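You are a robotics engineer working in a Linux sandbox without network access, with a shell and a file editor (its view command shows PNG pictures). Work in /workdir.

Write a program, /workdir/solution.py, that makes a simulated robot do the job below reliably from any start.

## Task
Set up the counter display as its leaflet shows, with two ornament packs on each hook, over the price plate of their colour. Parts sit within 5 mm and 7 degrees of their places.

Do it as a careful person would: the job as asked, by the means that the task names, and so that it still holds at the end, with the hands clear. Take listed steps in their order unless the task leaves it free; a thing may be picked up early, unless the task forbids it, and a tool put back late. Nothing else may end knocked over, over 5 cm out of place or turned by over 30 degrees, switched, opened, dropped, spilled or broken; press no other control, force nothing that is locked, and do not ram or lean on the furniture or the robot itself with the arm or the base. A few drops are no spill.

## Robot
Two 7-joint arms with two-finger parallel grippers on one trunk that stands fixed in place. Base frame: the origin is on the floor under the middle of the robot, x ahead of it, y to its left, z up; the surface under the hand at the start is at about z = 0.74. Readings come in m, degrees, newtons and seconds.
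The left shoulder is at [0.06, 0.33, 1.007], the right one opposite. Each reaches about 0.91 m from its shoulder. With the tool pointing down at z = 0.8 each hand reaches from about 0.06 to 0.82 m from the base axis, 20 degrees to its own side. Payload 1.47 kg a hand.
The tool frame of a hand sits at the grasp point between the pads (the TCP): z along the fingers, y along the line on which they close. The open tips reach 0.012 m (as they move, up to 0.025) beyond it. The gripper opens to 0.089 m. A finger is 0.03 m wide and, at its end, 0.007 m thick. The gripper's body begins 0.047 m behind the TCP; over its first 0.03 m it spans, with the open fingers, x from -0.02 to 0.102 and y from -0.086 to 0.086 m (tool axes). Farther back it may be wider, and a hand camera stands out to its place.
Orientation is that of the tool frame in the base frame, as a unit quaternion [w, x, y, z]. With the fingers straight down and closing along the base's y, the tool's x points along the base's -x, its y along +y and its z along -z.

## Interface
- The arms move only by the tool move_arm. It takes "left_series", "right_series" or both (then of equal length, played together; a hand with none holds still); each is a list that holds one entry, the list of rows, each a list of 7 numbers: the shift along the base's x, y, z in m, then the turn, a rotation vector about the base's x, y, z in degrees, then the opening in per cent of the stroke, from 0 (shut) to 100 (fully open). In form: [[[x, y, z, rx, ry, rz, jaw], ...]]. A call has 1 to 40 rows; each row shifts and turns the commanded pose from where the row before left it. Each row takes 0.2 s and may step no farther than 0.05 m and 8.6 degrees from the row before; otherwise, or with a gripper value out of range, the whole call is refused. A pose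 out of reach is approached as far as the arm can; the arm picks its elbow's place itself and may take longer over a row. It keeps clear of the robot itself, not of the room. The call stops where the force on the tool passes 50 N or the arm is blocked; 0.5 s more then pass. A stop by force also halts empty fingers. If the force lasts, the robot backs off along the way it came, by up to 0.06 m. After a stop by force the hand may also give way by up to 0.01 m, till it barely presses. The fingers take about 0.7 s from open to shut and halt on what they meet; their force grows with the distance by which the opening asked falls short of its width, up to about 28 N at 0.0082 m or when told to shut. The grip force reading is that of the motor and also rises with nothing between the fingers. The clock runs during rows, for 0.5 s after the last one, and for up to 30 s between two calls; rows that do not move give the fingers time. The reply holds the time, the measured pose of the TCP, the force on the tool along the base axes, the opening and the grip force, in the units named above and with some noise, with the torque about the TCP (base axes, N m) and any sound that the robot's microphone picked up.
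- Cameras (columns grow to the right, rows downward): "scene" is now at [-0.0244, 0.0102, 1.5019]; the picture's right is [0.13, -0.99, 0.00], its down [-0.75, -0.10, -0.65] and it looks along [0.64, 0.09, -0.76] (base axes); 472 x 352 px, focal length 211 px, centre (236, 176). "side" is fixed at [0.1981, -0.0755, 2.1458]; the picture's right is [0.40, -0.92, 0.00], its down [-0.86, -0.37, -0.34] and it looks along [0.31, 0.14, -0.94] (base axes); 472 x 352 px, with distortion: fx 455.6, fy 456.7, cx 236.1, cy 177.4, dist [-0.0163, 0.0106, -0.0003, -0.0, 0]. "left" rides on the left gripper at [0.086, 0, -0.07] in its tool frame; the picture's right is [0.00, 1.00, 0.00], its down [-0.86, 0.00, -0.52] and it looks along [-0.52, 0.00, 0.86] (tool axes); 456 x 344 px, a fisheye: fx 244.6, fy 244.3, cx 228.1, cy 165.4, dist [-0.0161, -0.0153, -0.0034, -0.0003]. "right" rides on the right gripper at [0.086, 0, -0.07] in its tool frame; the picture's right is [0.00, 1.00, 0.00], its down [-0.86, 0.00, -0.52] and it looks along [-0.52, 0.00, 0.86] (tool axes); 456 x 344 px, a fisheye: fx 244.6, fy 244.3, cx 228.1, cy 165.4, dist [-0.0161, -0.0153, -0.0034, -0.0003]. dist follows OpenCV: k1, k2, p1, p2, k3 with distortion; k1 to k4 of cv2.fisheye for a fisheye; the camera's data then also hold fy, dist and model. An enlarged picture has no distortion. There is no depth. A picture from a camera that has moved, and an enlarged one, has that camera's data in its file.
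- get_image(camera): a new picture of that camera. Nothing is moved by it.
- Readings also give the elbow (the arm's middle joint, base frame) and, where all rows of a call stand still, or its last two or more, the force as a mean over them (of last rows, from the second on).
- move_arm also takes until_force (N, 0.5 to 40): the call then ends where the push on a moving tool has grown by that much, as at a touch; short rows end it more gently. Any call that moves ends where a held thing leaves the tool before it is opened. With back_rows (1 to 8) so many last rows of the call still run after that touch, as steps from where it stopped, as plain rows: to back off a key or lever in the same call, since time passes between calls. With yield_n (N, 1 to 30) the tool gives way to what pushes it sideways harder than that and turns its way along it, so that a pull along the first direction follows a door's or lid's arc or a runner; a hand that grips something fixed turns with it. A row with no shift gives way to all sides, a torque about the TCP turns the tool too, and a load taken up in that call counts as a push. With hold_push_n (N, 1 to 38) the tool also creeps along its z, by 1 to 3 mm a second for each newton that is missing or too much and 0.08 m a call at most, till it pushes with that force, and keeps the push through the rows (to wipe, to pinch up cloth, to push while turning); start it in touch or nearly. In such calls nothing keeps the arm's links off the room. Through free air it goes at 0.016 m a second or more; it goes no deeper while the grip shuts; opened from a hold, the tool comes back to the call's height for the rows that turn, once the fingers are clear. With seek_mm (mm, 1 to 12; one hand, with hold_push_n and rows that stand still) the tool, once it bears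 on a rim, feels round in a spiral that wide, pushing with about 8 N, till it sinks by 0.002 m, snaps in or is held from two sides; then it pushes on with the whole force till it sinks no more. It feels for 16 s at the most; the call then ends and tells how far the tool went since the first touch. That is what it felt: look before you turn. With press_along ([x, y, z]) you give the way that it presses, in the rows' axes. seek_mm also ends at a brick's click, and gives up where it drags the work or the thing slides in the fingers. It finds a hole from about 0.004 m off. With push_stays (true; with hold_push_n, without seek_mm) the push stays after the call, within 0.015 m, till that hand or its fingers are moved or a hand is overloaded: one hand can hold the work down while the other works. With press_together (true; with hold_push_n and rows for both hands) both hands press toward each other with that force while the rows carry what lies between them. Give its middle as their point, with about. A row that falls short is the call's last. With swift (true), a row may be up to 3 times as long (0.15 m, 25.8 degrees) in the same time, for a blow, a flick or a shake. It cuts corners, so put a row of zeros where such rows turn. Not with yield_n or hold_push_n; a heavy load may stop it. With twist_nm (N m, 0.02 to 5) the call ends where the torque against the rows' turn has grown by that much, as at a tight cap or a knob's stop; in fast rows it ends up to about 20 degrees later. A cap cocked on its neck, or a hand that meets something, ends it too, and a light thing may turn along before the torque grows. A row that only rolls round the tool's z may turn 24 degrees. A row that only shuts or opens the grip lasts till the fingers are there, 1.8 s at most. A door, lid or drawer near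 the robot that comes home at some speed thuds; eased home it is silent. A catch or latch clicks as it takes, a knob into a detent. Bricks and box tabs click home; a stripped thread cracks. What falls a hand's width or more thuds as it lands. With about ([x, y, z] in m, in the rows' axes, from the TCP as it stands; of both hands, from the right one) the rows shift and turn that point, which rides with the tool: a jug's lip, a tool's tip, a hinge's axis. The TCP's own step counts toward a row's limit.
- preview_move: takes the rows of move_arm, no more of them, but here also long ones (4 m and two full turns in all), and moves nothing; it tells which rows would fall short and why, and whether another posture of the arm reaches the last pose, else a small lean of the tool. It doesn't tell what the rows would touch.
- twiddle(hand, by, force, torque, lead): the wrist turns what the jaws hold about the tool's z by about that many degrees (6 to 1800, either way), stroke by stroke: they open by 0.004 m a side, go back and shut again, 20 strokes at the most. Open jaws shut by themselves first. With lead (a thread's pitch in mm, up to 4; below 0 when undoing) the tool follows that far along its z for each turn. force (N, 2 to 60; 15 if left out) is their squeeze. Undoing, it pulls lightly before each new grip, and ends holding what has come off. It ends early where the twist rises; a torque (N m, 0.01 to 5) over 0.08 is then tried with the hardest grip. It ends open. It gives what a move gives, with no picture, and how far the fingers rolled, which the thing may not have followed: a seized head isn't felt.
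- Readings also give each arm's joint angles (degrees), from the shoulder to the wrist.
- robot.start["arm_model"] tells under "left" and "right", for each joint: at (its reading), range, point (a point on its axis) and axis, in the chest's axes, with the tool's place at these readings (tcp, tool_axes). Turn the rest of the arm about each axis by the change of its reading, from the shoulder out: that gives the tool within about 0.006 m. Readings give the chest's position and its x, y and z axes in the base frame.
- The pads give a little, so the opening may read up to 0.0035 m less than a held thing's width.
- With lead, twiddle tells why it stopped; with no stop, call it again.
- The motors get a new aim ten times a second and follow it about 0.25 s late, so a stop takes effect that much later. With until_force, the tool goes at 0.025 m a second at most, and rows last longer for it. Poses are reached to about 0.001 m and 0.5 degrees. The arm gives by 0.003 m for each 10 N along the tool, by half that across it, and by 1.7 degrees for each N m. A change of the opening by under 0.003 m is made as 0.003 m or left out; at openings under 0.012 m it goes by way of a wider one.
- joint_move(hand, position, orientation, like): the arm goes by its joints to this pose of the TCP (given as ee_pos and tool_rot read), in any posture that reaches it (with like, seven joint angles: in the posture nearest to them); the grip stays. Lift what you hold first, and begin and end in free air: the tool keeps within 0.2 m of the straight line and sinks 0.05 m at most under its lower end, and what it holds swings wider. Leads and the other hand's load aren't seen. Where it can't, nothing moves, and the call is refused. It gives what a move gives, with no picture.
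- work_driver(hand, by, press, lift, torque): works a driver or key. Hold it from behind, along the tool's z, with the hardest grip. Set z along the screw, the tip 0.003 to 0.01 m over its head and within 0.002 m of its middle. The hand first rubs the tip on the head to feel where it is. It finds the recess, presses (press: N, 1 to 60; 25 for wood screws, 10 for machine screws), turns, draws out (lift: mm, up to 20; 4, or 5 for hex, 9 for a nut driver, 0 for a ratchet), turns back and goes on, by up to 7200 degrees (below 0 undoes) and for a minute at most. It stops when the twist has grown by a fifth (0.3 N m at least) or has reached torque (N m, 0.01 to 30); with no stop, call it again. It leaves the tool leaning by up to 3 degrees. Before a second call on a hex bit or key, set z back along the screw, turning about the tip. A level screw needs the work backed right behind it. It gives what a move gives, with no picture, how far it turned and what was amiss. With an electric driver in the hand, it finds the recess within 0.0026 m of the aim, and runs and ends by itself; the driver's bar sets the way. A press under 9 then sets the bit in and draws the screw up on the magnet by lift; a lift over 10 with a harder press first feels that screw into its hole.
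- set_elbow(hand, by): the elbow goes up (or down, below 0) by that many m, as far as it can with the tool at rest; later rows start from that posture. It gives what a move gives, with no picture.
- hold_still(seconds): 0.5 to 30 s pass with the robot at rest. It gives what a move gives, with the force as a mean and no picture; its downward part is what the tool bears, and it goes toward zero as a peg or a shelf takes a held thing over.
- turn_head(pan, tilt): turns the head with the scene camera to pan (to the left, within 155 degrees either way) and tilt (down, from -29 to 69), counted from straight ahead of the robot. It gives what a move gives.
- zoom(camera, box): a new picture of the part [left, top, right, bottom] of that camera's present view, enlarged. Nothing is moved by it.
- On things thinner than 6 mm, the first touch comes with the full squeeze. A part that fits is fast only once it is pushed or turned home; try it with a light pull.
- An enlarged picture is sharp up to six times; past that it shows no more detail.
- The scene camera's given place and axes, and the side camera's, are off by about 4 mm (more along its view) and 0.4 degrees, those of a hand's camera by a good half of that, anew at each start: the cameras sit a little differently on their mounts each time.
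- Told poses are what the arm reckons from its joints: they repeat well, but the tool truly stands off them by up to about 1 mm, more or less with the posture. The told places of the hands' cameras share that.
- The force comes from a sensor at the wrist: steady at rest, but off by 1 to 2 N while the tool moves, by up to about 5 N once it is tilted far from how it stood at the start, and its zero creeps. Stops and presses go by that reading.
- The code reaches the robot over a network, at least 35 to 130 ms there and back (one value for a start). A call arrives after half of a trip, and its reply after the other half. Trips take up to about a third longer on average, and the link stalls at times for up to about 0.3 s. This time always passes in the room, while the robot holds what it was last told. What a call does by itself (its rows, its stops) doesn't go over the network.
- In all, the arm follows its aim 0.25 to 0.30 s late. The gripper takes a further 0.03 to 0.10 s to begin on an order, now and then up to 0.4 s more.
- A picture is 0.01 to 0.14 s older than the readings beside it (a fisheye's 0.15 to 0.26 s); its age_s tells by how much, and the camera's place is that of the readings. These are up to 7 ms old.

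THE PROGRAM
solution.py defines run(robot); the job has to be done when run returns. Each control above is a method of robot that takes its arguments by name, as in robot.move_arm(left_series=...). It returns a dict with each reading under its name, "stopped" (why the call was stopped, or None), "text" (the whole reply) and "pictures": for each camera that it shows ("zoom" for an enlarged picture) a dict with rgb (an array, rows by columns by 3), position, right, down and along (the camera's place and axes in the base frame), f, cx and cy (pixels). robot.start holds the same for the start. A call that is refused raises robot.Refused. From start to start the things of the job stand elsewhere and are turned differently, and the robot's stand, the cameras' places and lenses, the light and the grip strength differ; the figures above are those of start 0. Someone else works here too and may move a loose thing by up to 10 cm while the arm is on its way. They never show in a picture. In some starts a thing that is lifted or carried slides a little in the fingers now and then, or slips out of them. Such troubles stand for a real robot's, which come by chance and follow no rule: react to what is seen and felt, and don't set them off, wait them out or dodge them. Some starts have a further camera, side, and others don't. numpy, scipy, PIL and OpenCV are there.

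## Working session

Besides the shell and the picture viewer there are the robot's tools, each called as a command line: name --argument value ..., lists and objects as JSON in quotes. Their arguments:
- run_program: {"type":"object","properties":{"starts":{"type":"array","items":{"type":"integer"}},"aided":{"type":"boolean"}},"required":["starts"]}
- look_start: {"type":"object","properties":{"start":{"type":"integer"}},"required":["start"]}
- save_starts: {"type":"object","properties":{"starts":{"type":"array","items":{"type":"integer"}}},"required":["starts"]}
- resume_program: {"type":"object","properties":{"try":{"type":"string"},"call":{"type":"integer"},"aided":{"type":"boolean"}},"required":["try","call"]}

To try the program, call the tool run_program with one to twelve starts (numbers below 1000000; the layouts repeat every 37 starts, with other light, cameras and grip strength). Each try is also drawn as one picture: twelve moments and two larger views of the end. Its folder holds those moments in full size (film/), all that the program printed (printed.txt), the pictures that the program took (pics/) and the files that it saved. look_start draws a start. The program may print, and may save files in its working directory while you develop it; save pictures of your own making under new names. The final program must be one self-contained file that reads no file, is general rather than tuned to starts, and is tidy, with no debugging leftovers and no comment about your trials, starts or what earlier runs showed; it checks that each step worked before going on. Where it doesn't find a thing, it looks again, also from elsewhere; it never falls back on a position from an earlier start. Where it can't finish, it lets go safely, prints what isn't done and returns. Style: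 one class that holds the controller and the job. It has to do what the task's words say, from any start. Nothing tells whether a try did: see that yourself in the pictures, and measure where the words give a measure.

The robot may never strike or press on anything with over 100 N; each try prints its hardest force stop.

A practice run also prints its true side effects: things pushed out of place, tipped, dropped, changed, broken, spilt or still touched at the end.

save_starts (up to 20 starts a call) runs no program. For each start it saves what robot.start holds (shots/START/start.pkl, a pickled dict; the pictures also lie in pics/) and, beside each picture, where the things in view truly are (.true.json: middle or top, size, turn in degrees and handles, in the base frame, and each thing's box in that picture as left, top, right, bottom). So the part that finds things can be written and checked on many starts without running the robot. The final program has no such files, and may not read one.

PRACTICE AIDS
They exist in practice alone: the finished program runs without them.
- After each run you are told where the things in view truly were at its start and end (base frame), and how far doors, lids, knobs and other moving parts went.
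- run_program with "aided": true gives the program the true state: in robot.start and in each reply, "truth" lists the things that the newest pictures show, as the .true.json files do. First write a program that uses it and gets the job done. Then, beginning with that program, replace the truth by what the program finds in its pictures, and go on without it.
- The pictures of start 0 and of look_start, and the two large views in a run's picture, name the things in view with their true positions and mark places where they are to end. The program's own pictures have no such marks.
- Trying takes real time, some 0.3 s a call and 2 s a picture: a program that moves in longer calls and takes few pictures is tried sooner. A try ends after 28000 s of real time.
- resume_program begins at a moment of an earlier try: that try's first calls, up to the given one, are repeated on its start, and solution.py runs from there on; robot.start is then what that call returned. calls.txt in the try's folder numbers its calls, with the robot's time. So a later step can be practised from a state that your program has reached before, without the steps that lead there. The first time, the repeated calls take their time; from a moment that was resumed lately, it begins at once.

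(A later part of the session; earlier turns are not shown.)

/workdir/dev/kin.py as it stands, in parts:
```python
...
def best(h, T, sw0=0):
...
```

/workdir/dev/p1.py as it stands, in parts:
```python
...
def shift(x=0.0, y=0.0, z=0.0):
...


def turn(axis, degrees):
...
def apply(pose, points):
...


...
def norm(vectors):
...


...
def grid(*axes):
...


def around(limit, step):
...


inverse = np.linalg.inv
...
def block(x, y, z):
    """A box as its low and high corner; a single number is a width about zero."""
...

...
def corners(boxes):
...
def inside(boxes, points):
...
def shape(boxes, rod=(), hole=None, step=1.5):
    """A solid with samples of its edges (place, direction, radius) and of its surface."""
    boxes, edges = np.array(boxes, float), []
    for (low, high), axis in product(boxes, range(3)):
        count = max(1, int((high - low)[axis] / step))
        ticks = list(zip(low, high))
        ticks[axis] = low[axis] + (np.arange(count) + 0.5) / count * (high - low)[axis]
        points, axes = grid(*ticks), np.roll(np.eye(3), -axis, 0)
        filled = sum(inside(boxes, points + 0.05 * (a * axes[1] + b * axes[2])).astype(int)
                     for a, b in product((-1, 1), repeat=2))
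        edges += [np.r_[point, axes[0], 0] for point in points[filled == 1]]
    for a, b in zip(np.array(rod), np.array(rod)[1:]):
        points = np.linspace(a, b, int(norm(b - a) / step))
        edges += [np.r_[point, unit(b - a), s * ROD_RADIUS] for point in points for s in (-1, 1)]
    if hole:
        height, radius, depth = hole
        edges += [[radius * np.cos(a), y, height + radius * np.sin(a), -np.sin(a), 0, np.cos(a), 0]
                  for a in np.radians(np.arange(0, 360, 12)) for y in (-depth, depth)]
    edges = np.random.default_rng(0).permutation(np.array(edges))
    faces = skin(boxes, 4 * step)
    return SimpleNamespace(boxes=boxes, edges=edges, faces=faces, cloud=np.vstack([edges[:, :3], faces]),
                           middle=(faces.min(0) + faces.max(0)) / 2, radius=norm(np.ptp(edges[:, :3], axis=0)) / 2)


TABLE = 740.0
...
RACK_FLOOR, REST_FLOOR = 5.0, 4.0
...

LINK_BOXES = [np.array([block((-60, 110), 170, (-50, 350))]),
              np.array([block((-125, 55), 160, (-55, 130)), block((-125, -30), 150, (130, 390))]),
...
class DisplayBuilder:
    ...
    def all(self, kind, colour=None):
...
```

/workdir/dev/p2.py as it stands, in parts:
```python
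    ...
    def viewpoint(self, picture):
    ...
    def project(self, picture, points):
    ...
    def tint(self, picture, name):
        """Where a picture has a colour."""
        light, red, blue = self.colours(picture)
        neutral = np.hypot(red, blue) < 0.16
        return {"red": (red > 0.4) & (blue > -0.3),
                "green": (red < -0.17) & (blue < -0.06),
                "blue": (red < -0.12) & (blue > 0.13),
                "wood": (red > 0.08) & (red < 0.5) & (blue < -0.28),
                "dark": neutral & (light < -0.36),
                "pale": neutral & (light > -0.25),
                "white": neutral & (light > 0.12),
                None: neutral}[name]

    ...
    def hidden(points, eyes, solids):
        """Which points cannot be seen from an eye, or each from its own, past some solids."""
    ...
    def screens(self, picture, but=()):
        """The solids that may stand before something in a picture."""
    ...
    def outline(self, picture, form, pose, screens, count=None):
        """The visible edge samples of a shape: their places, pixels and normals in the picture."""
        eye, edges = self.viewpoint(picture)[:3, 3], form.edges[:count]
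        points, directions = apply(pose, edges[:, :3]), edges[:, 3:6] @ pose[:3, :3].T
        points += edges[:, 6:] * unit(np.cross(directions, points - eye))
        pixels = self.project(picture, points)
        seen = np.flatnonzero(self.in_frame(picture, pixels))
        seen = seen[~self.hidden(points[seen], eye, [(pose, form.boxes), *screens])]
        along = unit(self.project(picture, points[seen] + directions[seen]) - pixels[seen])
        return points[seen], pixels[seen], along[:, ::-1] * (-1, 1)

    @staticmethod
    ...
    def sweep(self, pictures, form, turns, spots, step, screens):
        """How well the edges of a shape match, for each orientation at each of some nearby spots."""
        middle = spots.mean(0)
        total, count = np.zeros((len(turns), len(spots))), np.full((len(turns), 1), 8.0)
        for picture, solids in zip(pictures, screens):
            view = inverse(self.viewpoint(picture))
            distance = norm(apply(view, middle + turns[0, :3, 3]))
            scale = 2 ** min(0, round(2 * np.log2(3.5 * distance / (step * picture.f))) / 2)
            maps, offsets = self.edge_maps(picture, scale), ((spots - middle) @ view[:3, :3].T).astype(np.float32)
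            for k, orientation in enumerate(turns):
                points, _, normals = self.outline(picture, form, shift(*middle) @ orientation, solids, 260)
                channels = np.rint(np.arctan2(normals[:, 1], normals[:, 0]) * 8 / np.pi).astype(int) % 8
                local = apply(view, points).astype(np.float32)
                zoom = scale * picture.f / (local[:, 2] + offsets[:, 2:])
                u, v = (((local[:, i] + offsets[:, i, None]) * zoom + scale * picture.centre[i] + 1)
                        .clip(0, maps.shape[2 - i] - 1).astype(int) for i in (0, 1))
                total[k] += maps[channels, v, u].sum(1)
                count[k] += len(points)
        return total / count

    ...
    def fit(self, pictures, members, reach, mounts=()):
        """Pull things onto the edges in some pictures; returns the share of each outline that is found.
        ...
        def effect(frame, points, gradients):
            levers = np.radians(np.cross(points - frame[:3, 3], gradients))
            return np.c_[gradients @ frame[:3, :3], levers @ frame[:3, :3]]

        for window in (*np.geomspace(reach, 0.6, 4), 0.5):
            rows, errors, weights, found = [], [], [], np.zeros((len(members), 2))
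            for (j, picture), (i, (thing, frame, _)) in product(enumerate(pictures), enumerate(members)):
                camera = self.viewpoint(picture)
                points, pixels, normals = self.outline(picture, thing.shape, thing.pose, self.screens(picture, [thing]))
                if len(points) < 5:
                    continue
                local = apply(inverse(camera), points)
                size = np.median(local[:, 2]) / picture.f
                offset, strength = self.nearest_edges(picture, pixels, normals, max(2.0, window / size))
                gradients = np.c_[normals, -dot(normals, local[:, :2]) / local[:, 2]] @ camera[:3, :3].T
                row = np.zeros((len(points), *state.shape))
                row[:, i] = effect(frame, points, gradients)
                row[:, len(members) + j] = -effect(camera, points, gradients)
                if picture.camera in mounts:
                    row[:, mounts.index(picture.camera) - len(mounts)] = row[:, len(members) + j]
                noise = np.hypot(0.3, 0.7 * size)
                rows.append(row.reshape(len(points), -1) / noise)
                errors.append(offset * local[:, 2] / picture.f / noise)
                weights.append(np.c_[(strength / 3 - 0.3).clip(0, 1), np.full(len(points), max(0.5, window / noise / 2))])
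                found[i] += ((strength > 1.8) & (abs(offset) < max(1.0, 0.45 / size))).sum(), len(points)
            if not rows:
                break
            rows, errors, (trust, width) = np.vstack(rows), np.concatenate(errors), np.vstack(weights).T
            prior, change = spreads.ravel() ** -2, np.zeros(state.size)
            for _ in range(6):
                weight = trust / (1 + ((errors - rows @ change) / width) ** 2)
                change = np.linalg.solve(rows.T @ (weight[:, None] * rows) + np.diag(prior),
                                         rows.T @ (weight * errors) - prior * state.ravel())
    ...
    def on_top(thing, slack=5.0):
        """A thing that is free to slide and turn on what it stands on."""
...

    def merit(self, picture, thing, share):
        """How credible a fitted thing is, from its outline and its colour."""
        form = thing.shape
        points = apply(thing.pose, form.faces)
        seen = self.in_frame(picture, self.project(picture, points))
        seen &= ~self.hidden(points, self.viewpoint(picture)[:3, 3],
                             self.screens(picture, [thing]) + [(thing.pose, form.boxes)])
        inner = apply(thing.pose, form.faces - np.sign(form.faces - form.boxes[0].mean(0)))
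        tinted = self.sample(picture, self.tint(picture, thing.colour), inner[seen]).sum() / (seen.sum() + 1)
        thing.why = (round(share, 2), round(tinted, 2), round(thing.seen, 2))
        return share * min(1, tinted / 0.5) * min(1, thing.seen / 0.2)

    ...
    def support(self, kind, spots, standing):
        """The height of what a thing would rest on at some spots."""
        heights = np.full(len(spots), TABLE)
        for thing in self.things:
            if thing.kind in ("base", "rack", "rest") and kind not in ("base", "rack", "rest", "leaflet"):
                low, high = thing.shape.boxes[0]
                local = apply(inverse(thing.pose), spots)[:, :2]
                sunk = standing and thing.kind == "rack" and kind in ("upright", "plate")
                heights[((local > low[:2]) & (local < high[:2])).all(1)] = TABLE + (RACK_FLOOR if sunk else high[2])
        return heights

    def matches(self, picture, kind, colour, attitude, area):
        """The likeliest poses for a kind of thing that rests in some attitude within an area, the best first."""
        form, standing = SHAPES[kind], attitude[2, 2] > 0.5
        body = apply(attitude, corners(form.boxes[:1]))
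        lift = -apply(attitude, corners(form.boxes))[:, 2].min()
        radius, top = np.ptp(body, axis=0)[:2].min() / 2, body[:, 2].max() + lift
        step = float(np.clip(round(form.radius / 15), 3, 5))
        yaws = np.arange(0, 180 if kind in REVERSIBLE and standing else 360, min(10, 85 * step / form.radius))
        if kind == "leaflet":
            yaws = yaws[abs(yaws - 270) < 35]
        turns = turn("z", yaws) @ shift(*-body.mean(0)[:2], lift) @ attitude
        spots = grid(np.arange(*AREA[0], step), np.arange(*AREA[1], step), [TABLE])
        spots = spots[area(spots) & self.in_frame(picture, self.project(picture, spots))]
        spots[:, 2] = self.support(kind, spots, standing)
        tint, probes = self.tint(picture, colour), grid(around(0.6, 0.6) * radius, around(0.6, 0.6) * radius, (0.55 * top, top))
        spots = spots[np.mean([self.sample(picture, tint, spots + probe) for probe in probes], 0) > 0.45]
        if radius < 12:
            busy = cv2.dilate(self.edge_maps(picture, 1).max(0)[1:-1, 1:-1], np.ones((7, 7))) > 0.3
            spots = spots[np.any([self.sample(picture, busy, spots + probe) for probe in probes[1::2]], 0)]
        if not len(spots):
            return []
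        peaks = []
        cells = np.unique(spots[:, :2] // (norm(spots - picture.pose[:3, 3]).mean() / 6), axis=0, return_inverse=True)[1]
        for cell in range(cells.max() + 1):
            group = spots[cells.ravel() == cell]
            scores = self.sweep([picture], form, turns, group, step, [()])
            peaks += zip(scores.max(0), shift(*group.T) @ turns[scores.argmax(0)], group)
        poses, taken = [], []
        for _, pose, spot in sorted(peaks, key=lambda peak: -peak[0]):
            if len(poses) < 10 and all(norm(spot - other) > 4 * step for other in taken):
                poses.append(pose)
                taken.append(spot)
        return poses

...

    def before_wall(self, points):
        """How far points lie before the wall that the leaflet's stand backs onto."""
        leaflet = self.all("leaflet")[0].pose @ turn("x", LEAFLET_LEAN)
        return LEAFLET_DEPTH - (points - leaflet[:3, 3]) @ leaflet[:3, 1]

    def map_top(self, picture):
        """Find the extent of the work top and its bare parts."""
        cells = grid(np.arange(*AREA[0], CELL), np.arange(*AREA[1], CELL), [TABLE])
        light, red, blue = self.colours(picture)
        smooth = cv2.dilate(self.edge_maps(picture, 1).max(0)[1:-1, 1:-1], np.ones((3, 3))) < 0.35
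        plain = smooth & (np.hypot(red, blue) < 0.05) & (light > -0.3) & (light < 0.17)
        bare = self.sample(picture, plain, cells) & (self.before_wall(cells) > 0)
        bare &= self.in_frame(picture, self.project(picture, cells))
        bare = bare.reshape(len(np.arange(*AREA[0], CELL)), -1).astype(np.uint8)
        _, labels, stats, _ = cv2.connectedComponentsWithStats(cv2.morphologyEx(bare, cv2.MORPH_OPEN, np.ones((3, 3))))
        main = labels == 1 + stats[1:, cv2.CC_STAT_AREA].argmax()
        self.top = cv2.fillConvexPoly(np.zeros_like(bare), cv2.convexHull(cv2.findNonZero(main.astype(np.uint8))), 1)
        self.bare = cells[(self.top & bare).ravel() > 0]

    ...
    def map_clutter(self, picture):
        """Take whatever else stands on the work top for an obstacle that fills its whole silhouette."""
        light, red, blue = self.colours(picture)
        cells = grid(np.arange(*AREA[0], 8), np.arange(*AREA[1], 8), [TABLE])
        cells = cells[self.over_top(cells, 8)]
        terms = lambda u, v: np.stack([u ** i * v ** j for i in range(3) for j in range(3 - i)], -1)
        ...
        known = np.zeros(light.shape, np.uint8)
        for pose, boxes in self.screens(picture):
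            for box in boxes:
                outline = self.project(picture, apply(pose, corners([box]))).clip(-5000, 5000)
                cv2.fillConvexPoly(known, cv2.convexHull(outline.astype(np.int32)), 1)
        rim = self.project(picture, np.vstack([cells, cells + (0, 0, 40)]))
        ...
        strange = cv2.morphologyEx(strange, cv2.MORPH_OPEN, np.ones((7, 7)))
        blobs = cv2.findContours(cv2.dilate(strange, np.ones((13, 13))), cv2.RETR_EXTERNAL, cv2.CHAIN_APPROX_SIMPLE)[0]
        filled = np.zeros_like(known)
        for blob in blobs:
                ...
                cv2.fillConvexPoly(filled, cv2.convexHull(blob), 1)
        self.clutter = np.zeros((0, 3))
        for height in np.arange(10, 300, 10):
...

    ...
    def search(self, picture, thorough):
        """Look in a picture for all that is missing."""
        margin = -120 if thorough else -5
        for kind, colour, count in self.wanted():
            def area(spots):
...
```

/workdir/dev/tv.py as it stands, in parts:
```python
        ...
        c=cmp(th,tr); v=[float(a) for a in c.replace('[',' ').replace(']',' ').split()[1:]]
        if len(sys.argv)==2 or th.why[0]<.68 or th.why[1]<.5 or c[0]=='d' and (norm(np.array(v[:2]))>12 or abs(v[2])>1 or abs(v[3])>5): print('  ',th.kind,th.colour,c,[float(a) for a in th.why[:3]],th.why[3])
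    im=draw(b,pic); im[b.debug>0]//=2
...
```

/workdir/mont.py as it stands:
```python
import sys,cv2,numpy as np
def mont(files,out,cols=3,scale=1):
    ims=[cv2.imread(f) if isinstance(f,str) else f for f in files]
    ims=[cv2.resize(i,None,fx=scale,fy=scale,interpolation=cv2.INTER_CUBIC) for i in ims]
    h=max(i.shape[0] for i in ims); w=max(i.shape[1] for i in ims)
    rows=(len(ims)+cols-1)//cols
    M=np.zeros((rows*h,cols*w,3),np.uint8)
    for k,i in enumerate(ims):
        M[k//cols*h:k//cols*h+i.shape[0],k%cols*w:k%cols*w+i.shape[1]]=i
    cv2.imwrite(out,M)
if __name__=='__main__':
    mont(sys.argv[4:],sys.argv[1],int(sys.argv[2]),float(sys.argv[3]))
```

```bash
cd /workdir/dev; python3 - <<'E'
s=open('p2.py').read()
a=s.index("        poses, taken = [], []"); b=s.index("    def before_wall")
s=s[:a]+'''        return peaks

    def overlaps(self, picture, thing):
        """Whether a thing would take the room of another one, or is only a ghost of its like."""
        core = apply(thing.pose, grid(*np.linspace(*thing.shape.boxes[0], 7)[1:-1].T))
        eye = self.viewpoint(picture)[:3, 3]
        others = [other for other in self.things if other is not thing]
        alike = [(other.pose, other.shape.boxes) for other in others if other.colour == thing.colour and other.kind == thing.kind]
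        return (any(inside(other.shape.boxes, apply(inverse(other.pose), core)).mean() > 0.3 for other in others)
                or self.hidden(2 * core - eye, eye, alike).mean() > 0.5)

    def face_slot(self, picture, upright):
        """Turn an upright about its length until its slot is where a picture shows it."""
        form = SimpleNamespace(boxes=upright.shape.boxes, edges=upright.shape.edges[upright.shape.edges[:, 2] > SLOT_FLOOR - 1])
        turns = upright.pose @ turn("z", np.arange(0, 360, 90))
        scores = self.sweep([picture], form, turns, grid(*[(-0.4, 0.4)] * 3), 0.8, [self.screens(picture, [upright])]).max(1)
        upright.pose = turns[scores.argmax()]
        upright.slot = np.round(np.sort(scores), 2)

    def find(self, picture, kind, colour, count, area, fallen=False):
        """Add up to so many things of a kind, as a picture shows them within an area."""
        attitudes = [turn("x", -LEAFLET_LEAN)] if kind == "leaflet" else [np.eye(4)] + FALLEN.get(kind, []) * fallen
        peaks = [sorted(self.matches(picture, kind, colour, attitude, area), key=lambda peak: -peak[0])[:1500]
                 for attitude in attitudes]
        for _ in range(count):
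            candidates = []
            for ranking in peaks:
                taken = np.full((1, 3), np.inf)
                for _, pose, spot in ranking:
                    thing = SimpleNamespace(kind=kind, colour=colour, shape=SHAPES[kind], pose=pose, place=None)
                    if len(taken) <= 4 and norm(taken - spot).min() > 9 and not self.overlaps(picture, thing):
                        taken = np.vstack([taken, spot])
                        share = self.fit([picture], [self.on_top(thing, 8)], 5)[0]
                        candidates.append((self.merit(picture, thing, share), thing))
            merit, thing = max(candidates, key=lambda candidate: candidate[0], default=(0, None))
            if merit < 0.58:
                return
            if kind == "upright":
                self.face_slot(picture, thing)
            thing.why += ([round(float(c[0]), 2) for c in candidates] + list(getattr(thing, "slot", [])),)
            self.things.append(thing)

'''+s[b:]
s=s.replace("scores.argmax(0)], group)","scores.argmax(0)], group)").replace("min(1, tinted / 0.5)","min(1, tinted / 0.35)")
s=s.replace('"""The likeliest poses for a kind of thing that rests in some attitude within an area, the best first."""','"""For each likely spot in an area: the best score and pose of a thing that rests there in some attitude."""')
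open('p2.py','w').write(s)
E
export OMP_NUM_THREADS=1 OPENBLAS_NUM_THREADS=1; python3 tv.py 0 1 2 5 10 11 > /tmp/a.txt & python3 tv.py 12 14 19 21 23 31 > /tmp/b.txt; wait; cat /tmp/a.txt /tmp/b.txt | sed 's/np.float64//g'; cd ..; python3 mont.py v/a.png 2 0.7 v/s{10,14,0,31}.png
```

```text
== 0 2.0 7.4 7.5 missing [('rest', 'wood', 1), ('pack', 'blue', 2), ('pack', 'red', 2), ('pack', 'green', 2), ('plate', 'blue', 1), ('bar', None, 1)] 2873
   base white d [216.  155.9  -0. ] 152.1 [0.64, 0.85, 0.35] [0.64, 0.36, 0.63, 0.42]
   hook dark d [-23.8 -11.4  -0. ] 104.6 [0.61, 0.44, 0.56] [0.49, 0.61, 0.14, 0.59]
== 1 1.3 9.2 9.3 missing [('rest', 'wood', 1), ('plate', 'blue', 1), ('bar', None, 1)] 1025
   plate red d [ 6.6  1.8 -0. ] -1.0 [0.66, 0.57, 0.52] [0.66, 0.64, 0.53, 0.29]
   plate green d [ 2.7  0.4 -0. ] -0.9 [0.9, 0.45, 0.52] [0.9, 0.09, 0.46, 0.37]
== 2 2.7 11.6 11.7 missing [] 12398
   upright pale d [-5.1 -2.7 -0. ] 2.6 [0.64, 0.89, 0.68] [0.64, 0.6, 0.64, 0.59, (0.2), (0.24), (0.31), (0.34)]
   upright pale d [ 1.8  0.2 -0. ] 1.6 [0.64, 0.98, 0.62] [0.64, 0.6, 0.59, 0.44, (0.34), (0.41), (0.47), (0.54)]
   plate blue d [ 0.3 -1.3 -0. ] 4.8 [0.67, 0.33, 0.52] [0.63, 0.24, 0.43, 0.55]
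   plate red d [ 5.3 -0.1  0. ] 0.2 [0.64, 0.55, 0.52] [0.64, 0.64, 0.32, 0.52]
   plate green d [-0.2 -1.6 -0. ] 6.3 [0.68, 0.37, 0.52] [0.68, 0.49, 0.18, 0.36]
   bar None d [412.6 -26.5  -4. ] 83.9 [0.6, 1.0, 0.75] [0.6, 0.58, 0.55, 0.56]
== 5 1.5 10.4 10.5 missing [('bar', None, 1)] 986
   base white d [-4.7 -3.2  0. ] 0.4 [0.66, 0.66, 0.81] [0.66, 0.09, 0.11, 0.18]
   plate blue d [-2.5  0.2 -0. ] 0.1 [0.85, 0.34, 0.52] [0.83, 0.33, 0.47, 0.33]
== 10 2.0 10.5 10.6 missing [('rack', 'wood', 1), ('upright', 'pale', 2), ('plate', 'blue', 1), ('plate', 'red', 1), ('plate', 'green', 1), ('bar', None, 1)] 14993
   pack blue d [-2.6 13.3 -0. ] 0.9 [0.87, 0.82, 0.69] [0.87, 0.85, 0.54, 0.75]
   pack blue d [-3.  15.4 -0. ] 1.0 [0.85, 0.73, 0.74] [0.85, 0.54, 0.75, 0.55]
   pack red d [-0.7 12.6 -0. ] -0.0 [0.89, 0.86, 0.74] [0.84, 0.89, 0.8, 0.64]
   pack red d [-6.9 16.5 -0. ] 1.8 [0.84, 0.71, 0.69] [0.84, 0.5, 0.46, 0.5]
   pack green d [ 0.1 12.1 -0. ] -0.6 [0.83, 0.83, 0.69] [0.83, 0.81, 0.6, 0.62]
   pack green d [-5.4 11.3 -0. ] -0.6 [0.81, 0.78, 0.7] [0.81, 0.6, 0.62, 0.51]
== 11 1.9 10.4 10.5 missing [('bar', None, 1)] 8907
   upright pale d [-0.8  8.9 -0. ] -164.0 [0.79, 0.9, 0.61] [0.45, 0.79, 0.44, 0.68, (0.11), (0.18), (0.24), (0.29)]
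   plate blue d [-6.9  4.7  0. ] 0.2 [0.84, 0.29, 0.52] [0.69, 0.2, 0.11, 0.23]
   plate green d [-6.7  3.9  0. ] 0.1 [0.88, 0.48, 0.52] [0.88, 0.47, 0.25, 0.38]
== 12 1.6 10.2 10.3 missing [('bar', None, 1)] 7442
   plate blue d [-0.1 -7.2  0. ] 0.6 [0.83, 0.33, 0.52] [0.78, 0.26, 0.2, 0.17]
   plate red d [-4.1 -9.   0. ] 0.2 [0.66, 0.54, 0.52] [0.62, 0.66, 0.53, 0.29]
   plate green d [ 0.1 -7.1  0. ] 0.3 [0.81, 0.44, 0.52] [0.81, 0.42, 0.49, 0.44]
== 14 1.3 4.4 4.6 missing [('base', 'white', 1), ('rest', 'wood', 1), ('pack', 'blue', 2), ('pack', 'red', 2), ('pack', 'green', 2), ('bar', None, 1)] 1823
   upright pale d [  3.9 -32.3   0. ] -155.8 [0.59, 0.88, 0.69] [0.46, 0.59, 0.44, 0.51, (0.16), (0.2), (0.21), (0.28)]
   plate blue d [-2.9 -9.1  0. ] 0.4 [0.87, 0.27, 0.52] [0.67, 0.15, 0.09]
   plate green d [-2.4 -8.1 -0. ] -0.2 [0.8, 0.47, 0.52] [0.8, 0.28, 0.42, 0.34]
== 19 1.4 8.9 9.0 missing [('bar', None, 1)] 6195
   pack green d [-12.5   5.5  -0. ] -0.9 [0.86, 0.74, 0.7] [0.86, 0.81, 0.5, 0.44]
   plate blue d [-7.9 -1.7 -0. ] -0.6 [0.82, 0.34, 0.52] [0.24, 0.79, 0.48, 0.28]
   plate green d [-7.2 -1.6 -0. ] -0.2 [0.8, 0.43, 0.52] [0.8, 0.32, 0.29, 0.54]
== 21 2.2 11.0 11.1 missing [('plate', 'blue', 1), ('bar', None, 1)] 4118
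   upright pale d [-7.5  4.3 -0. ] -178.8 [0.8, 0.91, 0.61] [0.72, 0.79, 0.8, 0.62, (0.19), (0.19), (0.27), (0.27)]
   plate red d [ 2.   7.6 -0. ] 6.2 [0.76, 0.6, 0.52] [0.74, 0.76, 0.41, 0.71]
== 23 1.4 8.4 8.5 missing [('pack', 'blue', 1), ('plate', 'blue', 1), ('bar', None, 1)] 663
   pack blue d [-8.5  1.4 -0. ] -4.4 [0.62, 0.76, 0.61] [0.62, 0.51, 0.34, 0.38]
   plate green d [ 0.1 -1.2  0. ] -0.4 [0.88, 0.43, 0.52] [0.88, 0.32, 0.23, 0.37]
== 31 2.1 9.9 10.0 missing [('bar', None, 1)] 7320
   pack blue d [-12.6  25.6  -0. ] -75.0 [0.58, 0.58, 0.75] [0.58, 0.49, 0.48, 0.43]
   plate blue d [-7.7  2.8 -0. ] 1.1 [0.94, 0.38, 0.52] [0.94, 0.39, 0.34, 0.29]
   plate green d [-11.    0.9  -0. ] 0.5 [0.77, 0.44, 0.52] [0.77, 0.51, 0.39, 0.24]
```

View /workdir/v/a.png

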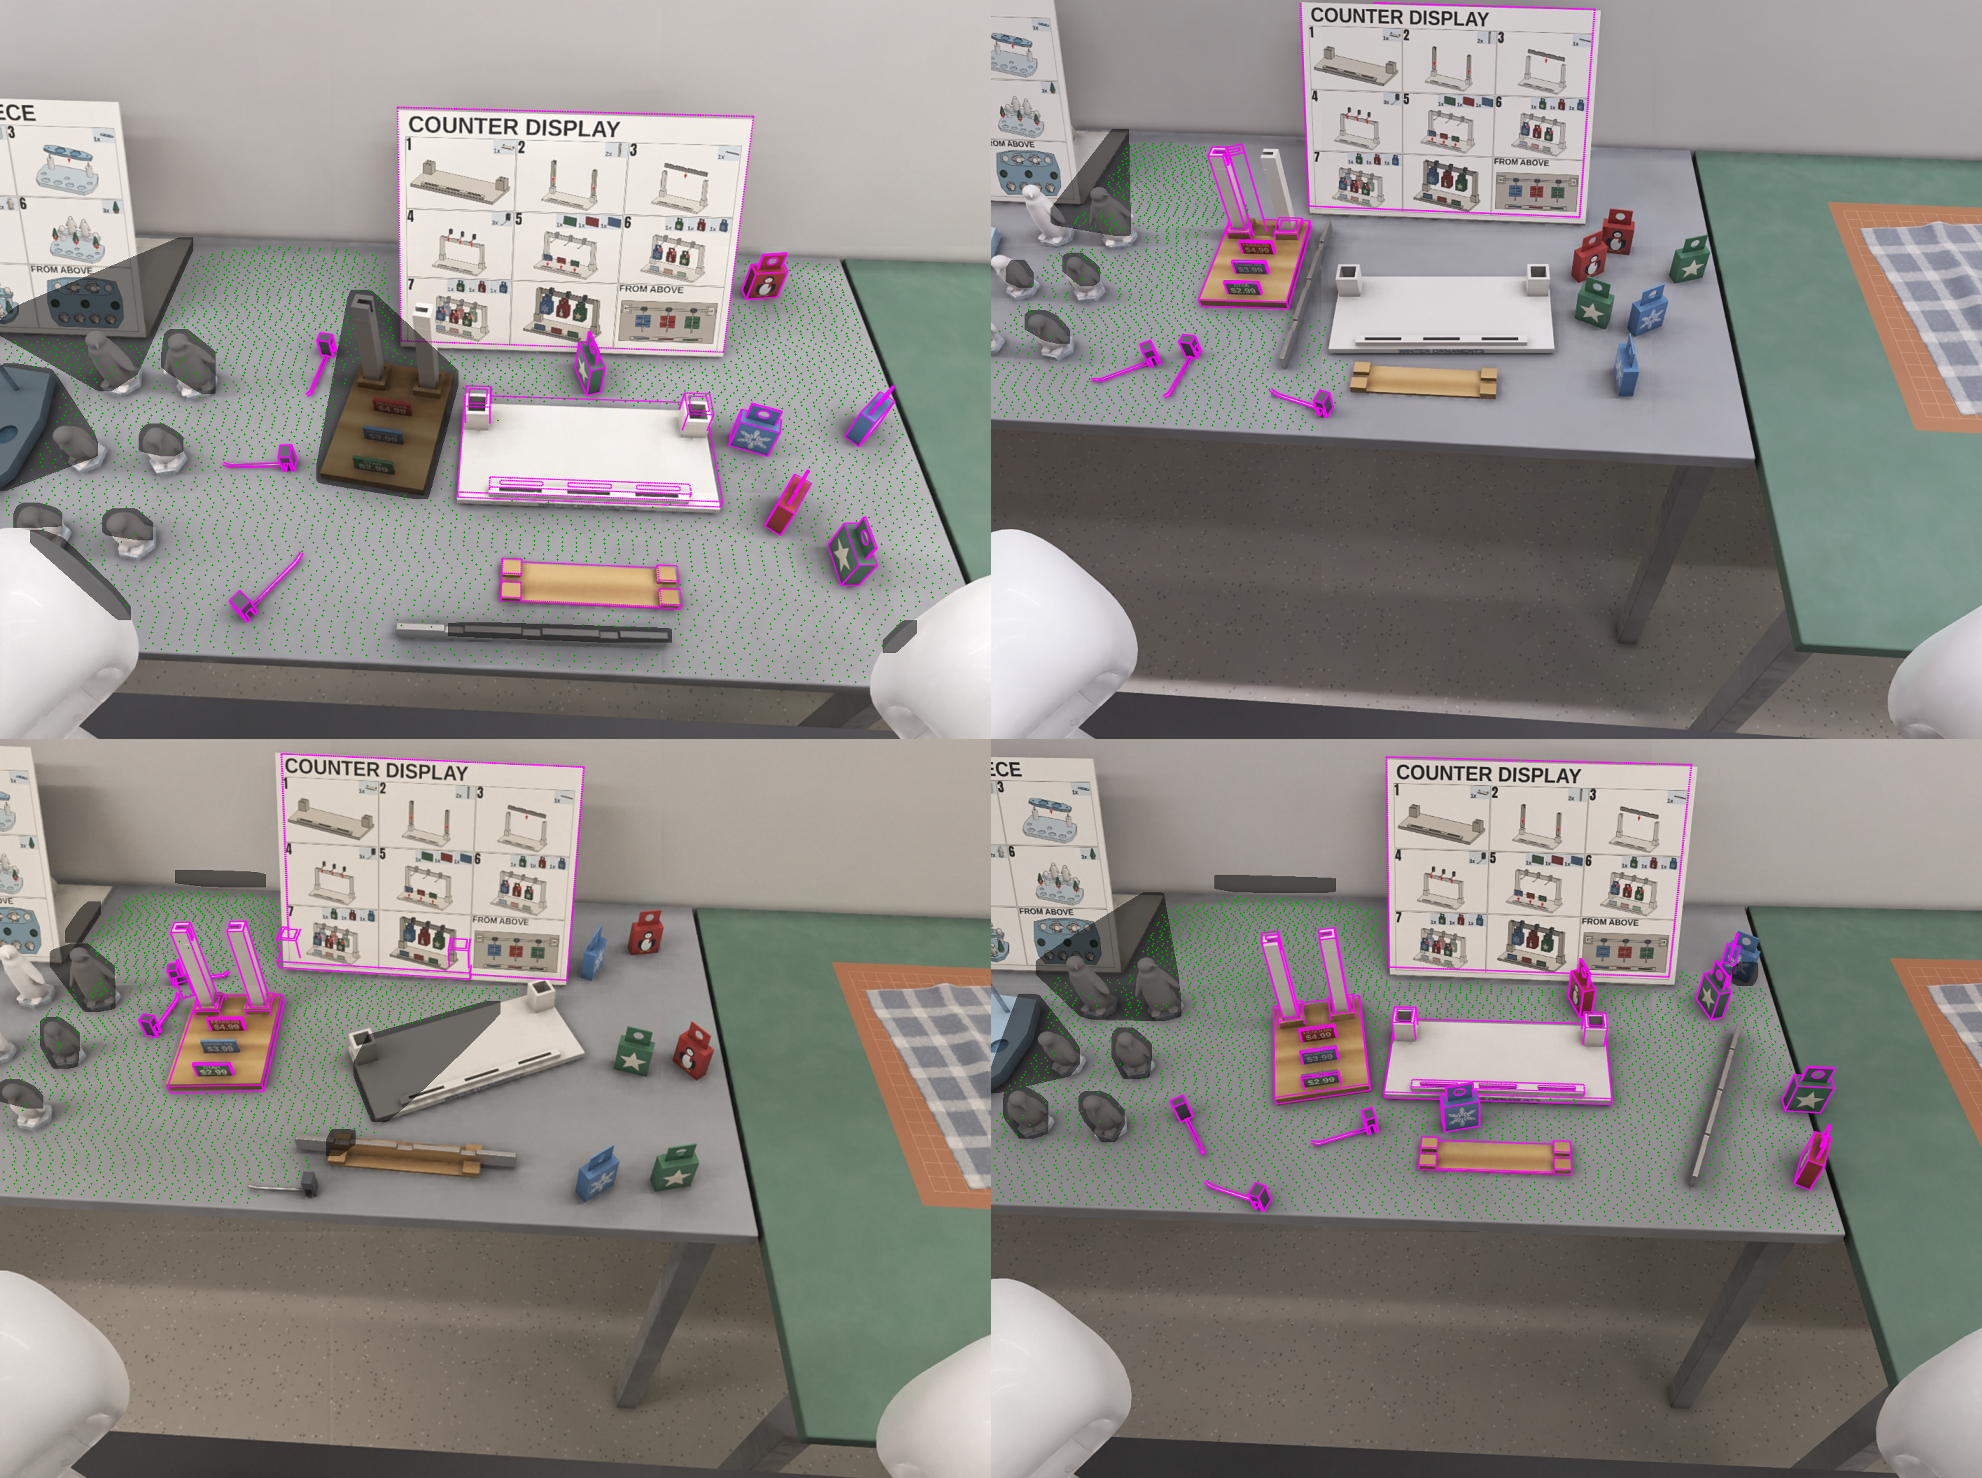

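```bash
cd /workdir/dev; python3 - <<'E'
def rep(s,a,b):
    assert a in s,a
    return s.replace(a,b)
s=open('p1.py').read()
s=rep(s,'''    edges = np.random.default_rng(0).permutation(np.array(edges))
''','''    edges = np.array(edges)
    heading = abs(edges[:, 3:6]).argmax(1)
    weights = np.bincount(heading)[heading] ** -0.5  # the few short edges tell as much as the long ones
    order = np.argsort(np.random.default_rng(0).exponential(size=len(edges)) / weights)
    edges = np.c_[edges, weights / weights.mean()][order]
''')
s=rep(s,"(place, direction, radius)","(place, direction, radius, weight)")
s=rep(s,'block((-60, 110), 170, (-50, 350))','block((-65, 115), 180, (-50, 355))')
open('p1.py','w').write(s)
s=open('p2.py').read()
s=rep(s,"edges[:, 6:] * unit","edges[:, 6:7] * unit")
s=rep(s,"their places, pixels and normals in the picture","their places, pixels, normals in the picture, and weights")
s=rep(s,"along[:, ::-1] * (-1, 1)\n","along[:, ::-1] * (-1, 1), edges[seen, 7]\n")
s=rep(s,"points, _, normals = self.outline","points, _, normals, _ = self.outline")
s=rep(s,"points, pixels, normals = self.outline(picture, thing.shape, thing.pose, self.screens(picture, [thing]))","screens = self.screens(picture, [thing])\n                points, pixels, normals, worth = self.outline(picture, thing.shape, thing.pose, screens)")
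s=rep(s,"found[i] += ((strength > 1.8) & (abs(offset) < max(1.0, 0.45 / size))).sum(), len(points)","found[i] += worth[(strength > 1.8) & (abs(offset) < max(1.0, 0.45 / size))].sum(), worth.sum()")
s=rep(s,"(strength / 3 - 0.3).clip(0, 1),","(strength / 3 - 0.3).clip(0, 1) * worth,")
s=rep(s,'"blue": (red < -0.12) & (blue > 0.13),','"blue": (blue - red > 0.2) & (blue > 0.03),')
s=rep(s,'''    def merit(self''','''    def settle(self, pictures, thing, reach, step, swing=None):
        """Slide and turn a thing on its support to where its edges match best."""
        pivot = apply(thing.pose, thing.shape.boxes[0].mean(0))
        stride = min(4.0, 57 * step / thing.shape.radius)
        turns = turn("z", around(3 * stride if swing is None else swing, stride)) @ shift(*-pivot) @ thing.pose
        spots = pivot + grid(around(reach, step), around(reach, step), [0])
        scores = self.sweep(pictures, thing.shape, turns, spots, step, [self.screens(p, [thing]) for p in pictures])
        k, m = np.unravel_index(scores.argmax(), scores.shape)
        thing.pose = shift(*spots[m]) @ turns[k]

    def merit(self''')
s=rep(s,'''                local = apply(inverse(thing.pose), spots)[:, :2]
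                sunk = standing and thing.kind == "rack" and kind in ("upright", "plate")
                heights[((local > low[:2]) & (local < high[:2])).all(1)] = TABLE + (RACK_FLOOR if sunk else high[2])
''','''                x, y = apply(inverse(thing.pose), spots)[:, :2].T
                heights[(x > low[0]) & (x < high[0]) & (y > low[1]) & (y < high[1])] = TABLE + high[2]
                if standing and thing.kind == "rack" and kind == "upright":
                    heights[np.hypot(abs(x) - 35, y) < 6] = TABLE + RACK_FLOOR
                if standing and thing.kind == "rack" and kind == "plate":
                    heights[(abs(x) < 7) & (y > low[1]) & (y < -25)] = TABLE + RACK_FLOOR
''')
s=rep(s,"(0.55 * top, top))","(0.3 * top, 0.65 * top, top))")
s=rep(s,"for probe in probes], 0) > 0.45]","for probe in probes], 0) > 0.3]")
s=rep(s,"probes[1::2]","probes[2::3]")
s=rep(s,'''        if not len(spots):
            return []''','''        blinds = [(other.pose, other.shape.boxes) for other in self.things if other.kind in ("base", "leaflet")]
        spots = spots[~self.hidden(spots + (0, 0, 0.6 * top), self.viewpoint(picture)[:3, 3], blinds)]
        if not len(spots):
            return []''')
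s=rep(s,'''                    if len(taken) <= 4 and norm(taken - spot).min() > 9 and not self.overlaps(picture, thing):
                        taken = np.vstack([taken, spot])
                        share = self.fit([picture], [self.on_top(thing, 8)], 5)[0]
''','''                    if len(taken) <= 5 and norm(taken - spot).min() > 11 and not self.overlaps(picture, thing):
                        taken = np.vstack([taken, spot])
                        self.settle([picture], thing, 7, 1.4)
                        share = self.fit([picture], [self.on_top(thing)], 1.5)[0]
''')
s=rep(s,'''        _, labels, stats, _ = cv2.connectedComponentsWithStats(cv2.morphologyEx(bare, cv2.MORPH_OPEN, np.ones((3, 3))))
        main = labels == 1 + stats[1:, cv2.CC_STAT_AREA].argmax()
        self.top = cv2.fillConvexPoly(np.zeros_like(bare), cv2.convexHull(cv2.findNonZero(main.astype(np.uint8))), 1)
''','''        patches = cv2.morphologyEx(bare, cv2.MORPH_OPEN, np.ones((4, 4)))
        _, labels, stats, _ = cv2.connectedComponentsWithStats(cv2.dilate(patches, np.ones((5, 21))))
        main = patches * (labels == 1 + stats[1:, cv2.CC_STAT_AREA].argmax())
        self.top = cv2.fillConvexPoly(np.zeros_like(bare), cv2.convexHull(cv2.findNonZero(main)), 1)
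''')
s=rep(s,'''        for pose, boxes in self.screens(picture):
            for box in boxes:
                outline = self.project(picture, apply(pose, corners([box]))).clip(-5000, 5000)
''','''        for pose, boxes in self.screens(picture):
            for box in boxes:
                outline = self.project(picture, apply(pose, corners([box + np.ptp(box, axis=0).min() / 6 * np.array([[-1], [1]])]))).clip(-5000, 5000)
''')
a=s.index("        blobs = cv2.findContours"); b=s.index("        self.clutter = np.zeros((0, 3))")
s=s[:a]+'''        strange = cv2.morphologyEx(cv2.dilate(strange, np.ones((35, 15)), anchor=(7, 27)), cv2.MORPH_CLOSE, np.ones((21, 21)))
        blobs = cv2.findContours(strange, cv2.RETR_EXTERNAL, cv2.CHAIN_APPROX_SIMPLE)[0]
        filled = cv2.drawContours(1 - region, [blob for blob in blobs if cv2.contourArea(blob) > 1500], -1, 1, cv2.FILLED)
'''+s[b:]
s=rep(s,"margin = -120 if thorough else -5","margin = -120 if thorough else 0")
open('p2.py','w').write(s)
E
export OMP_NUM_THREADS=1 OPENBLAS_NUM_THREADS=1; sed -i 's/th.why\[1\]<.5/th.why[1]<.33/; s/v\[:2\]))>12/v[:2]))>19/' tv.py; cat > tvall.sh <<'E'
export OMP_NUM_THREADS=1 OPENBLAS_NUM_THREADS=1
python3 tv.py 0 1 2 5 10 11 > /tmp/a.txt 2>&1 & python3 tv.py 12 14 19 21 23 31 > /tmp/b.txt 2>&1; wait; cat /tmp/a.txt /tmp/b.txt | sed 's/np.float64//g'
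E
bash tvall.sh
```

```text
== 0 2.6 13.1 13.2 missing [] 7228
== 1 1.6 11.6 11.7 missing [('bar', None, 1)] 7235
== 2 3.1 16.1 16.3 missing [] 39476
== 5 1.9 12.2 12.2 missing [] 15249
   base white d [-5.8 -3.1  0. ] 0.4 [0.66, 0.62, 0.8] [0.66, 0.4, 0.19, 0.54, 0.45]
== 10 2.7 14.9 15.1 missing [] 19008
== 11 2.3 13.3 13.4 missing [('upright', 'pale', 1)] 29665
== 12 2.3 13.0 13.2 missing [] 28530
== 14 1.7 12.2 12.3 missing [] 11039
   plate blue d [-2.8 -9.1 -0. ] 0.5 [0.91, 0.3, 0.52] [0.77, 0.76, 0.34]
   bar None d [ 320.2 -397.5    0. ] -2.7 [0.81, 0.98, 0.25] [0.62, 0.64, 0.63, 0.63, 0.81]
== 19 2.1 12.8 12.9 missing [] 24553
== 21 2.7 14.2 14.3 missing [('bar', None, 1)] 22855
== 23 1.9 12.6 12.7 missing [] 5082
   plate blue d [-0.1 -2.   0. ] 0.4 [0.86, 0.31, 0.52] [0.77, 0.77, 0.17]
== 31 2.7 13.7 13.9 missing [] 30787
```

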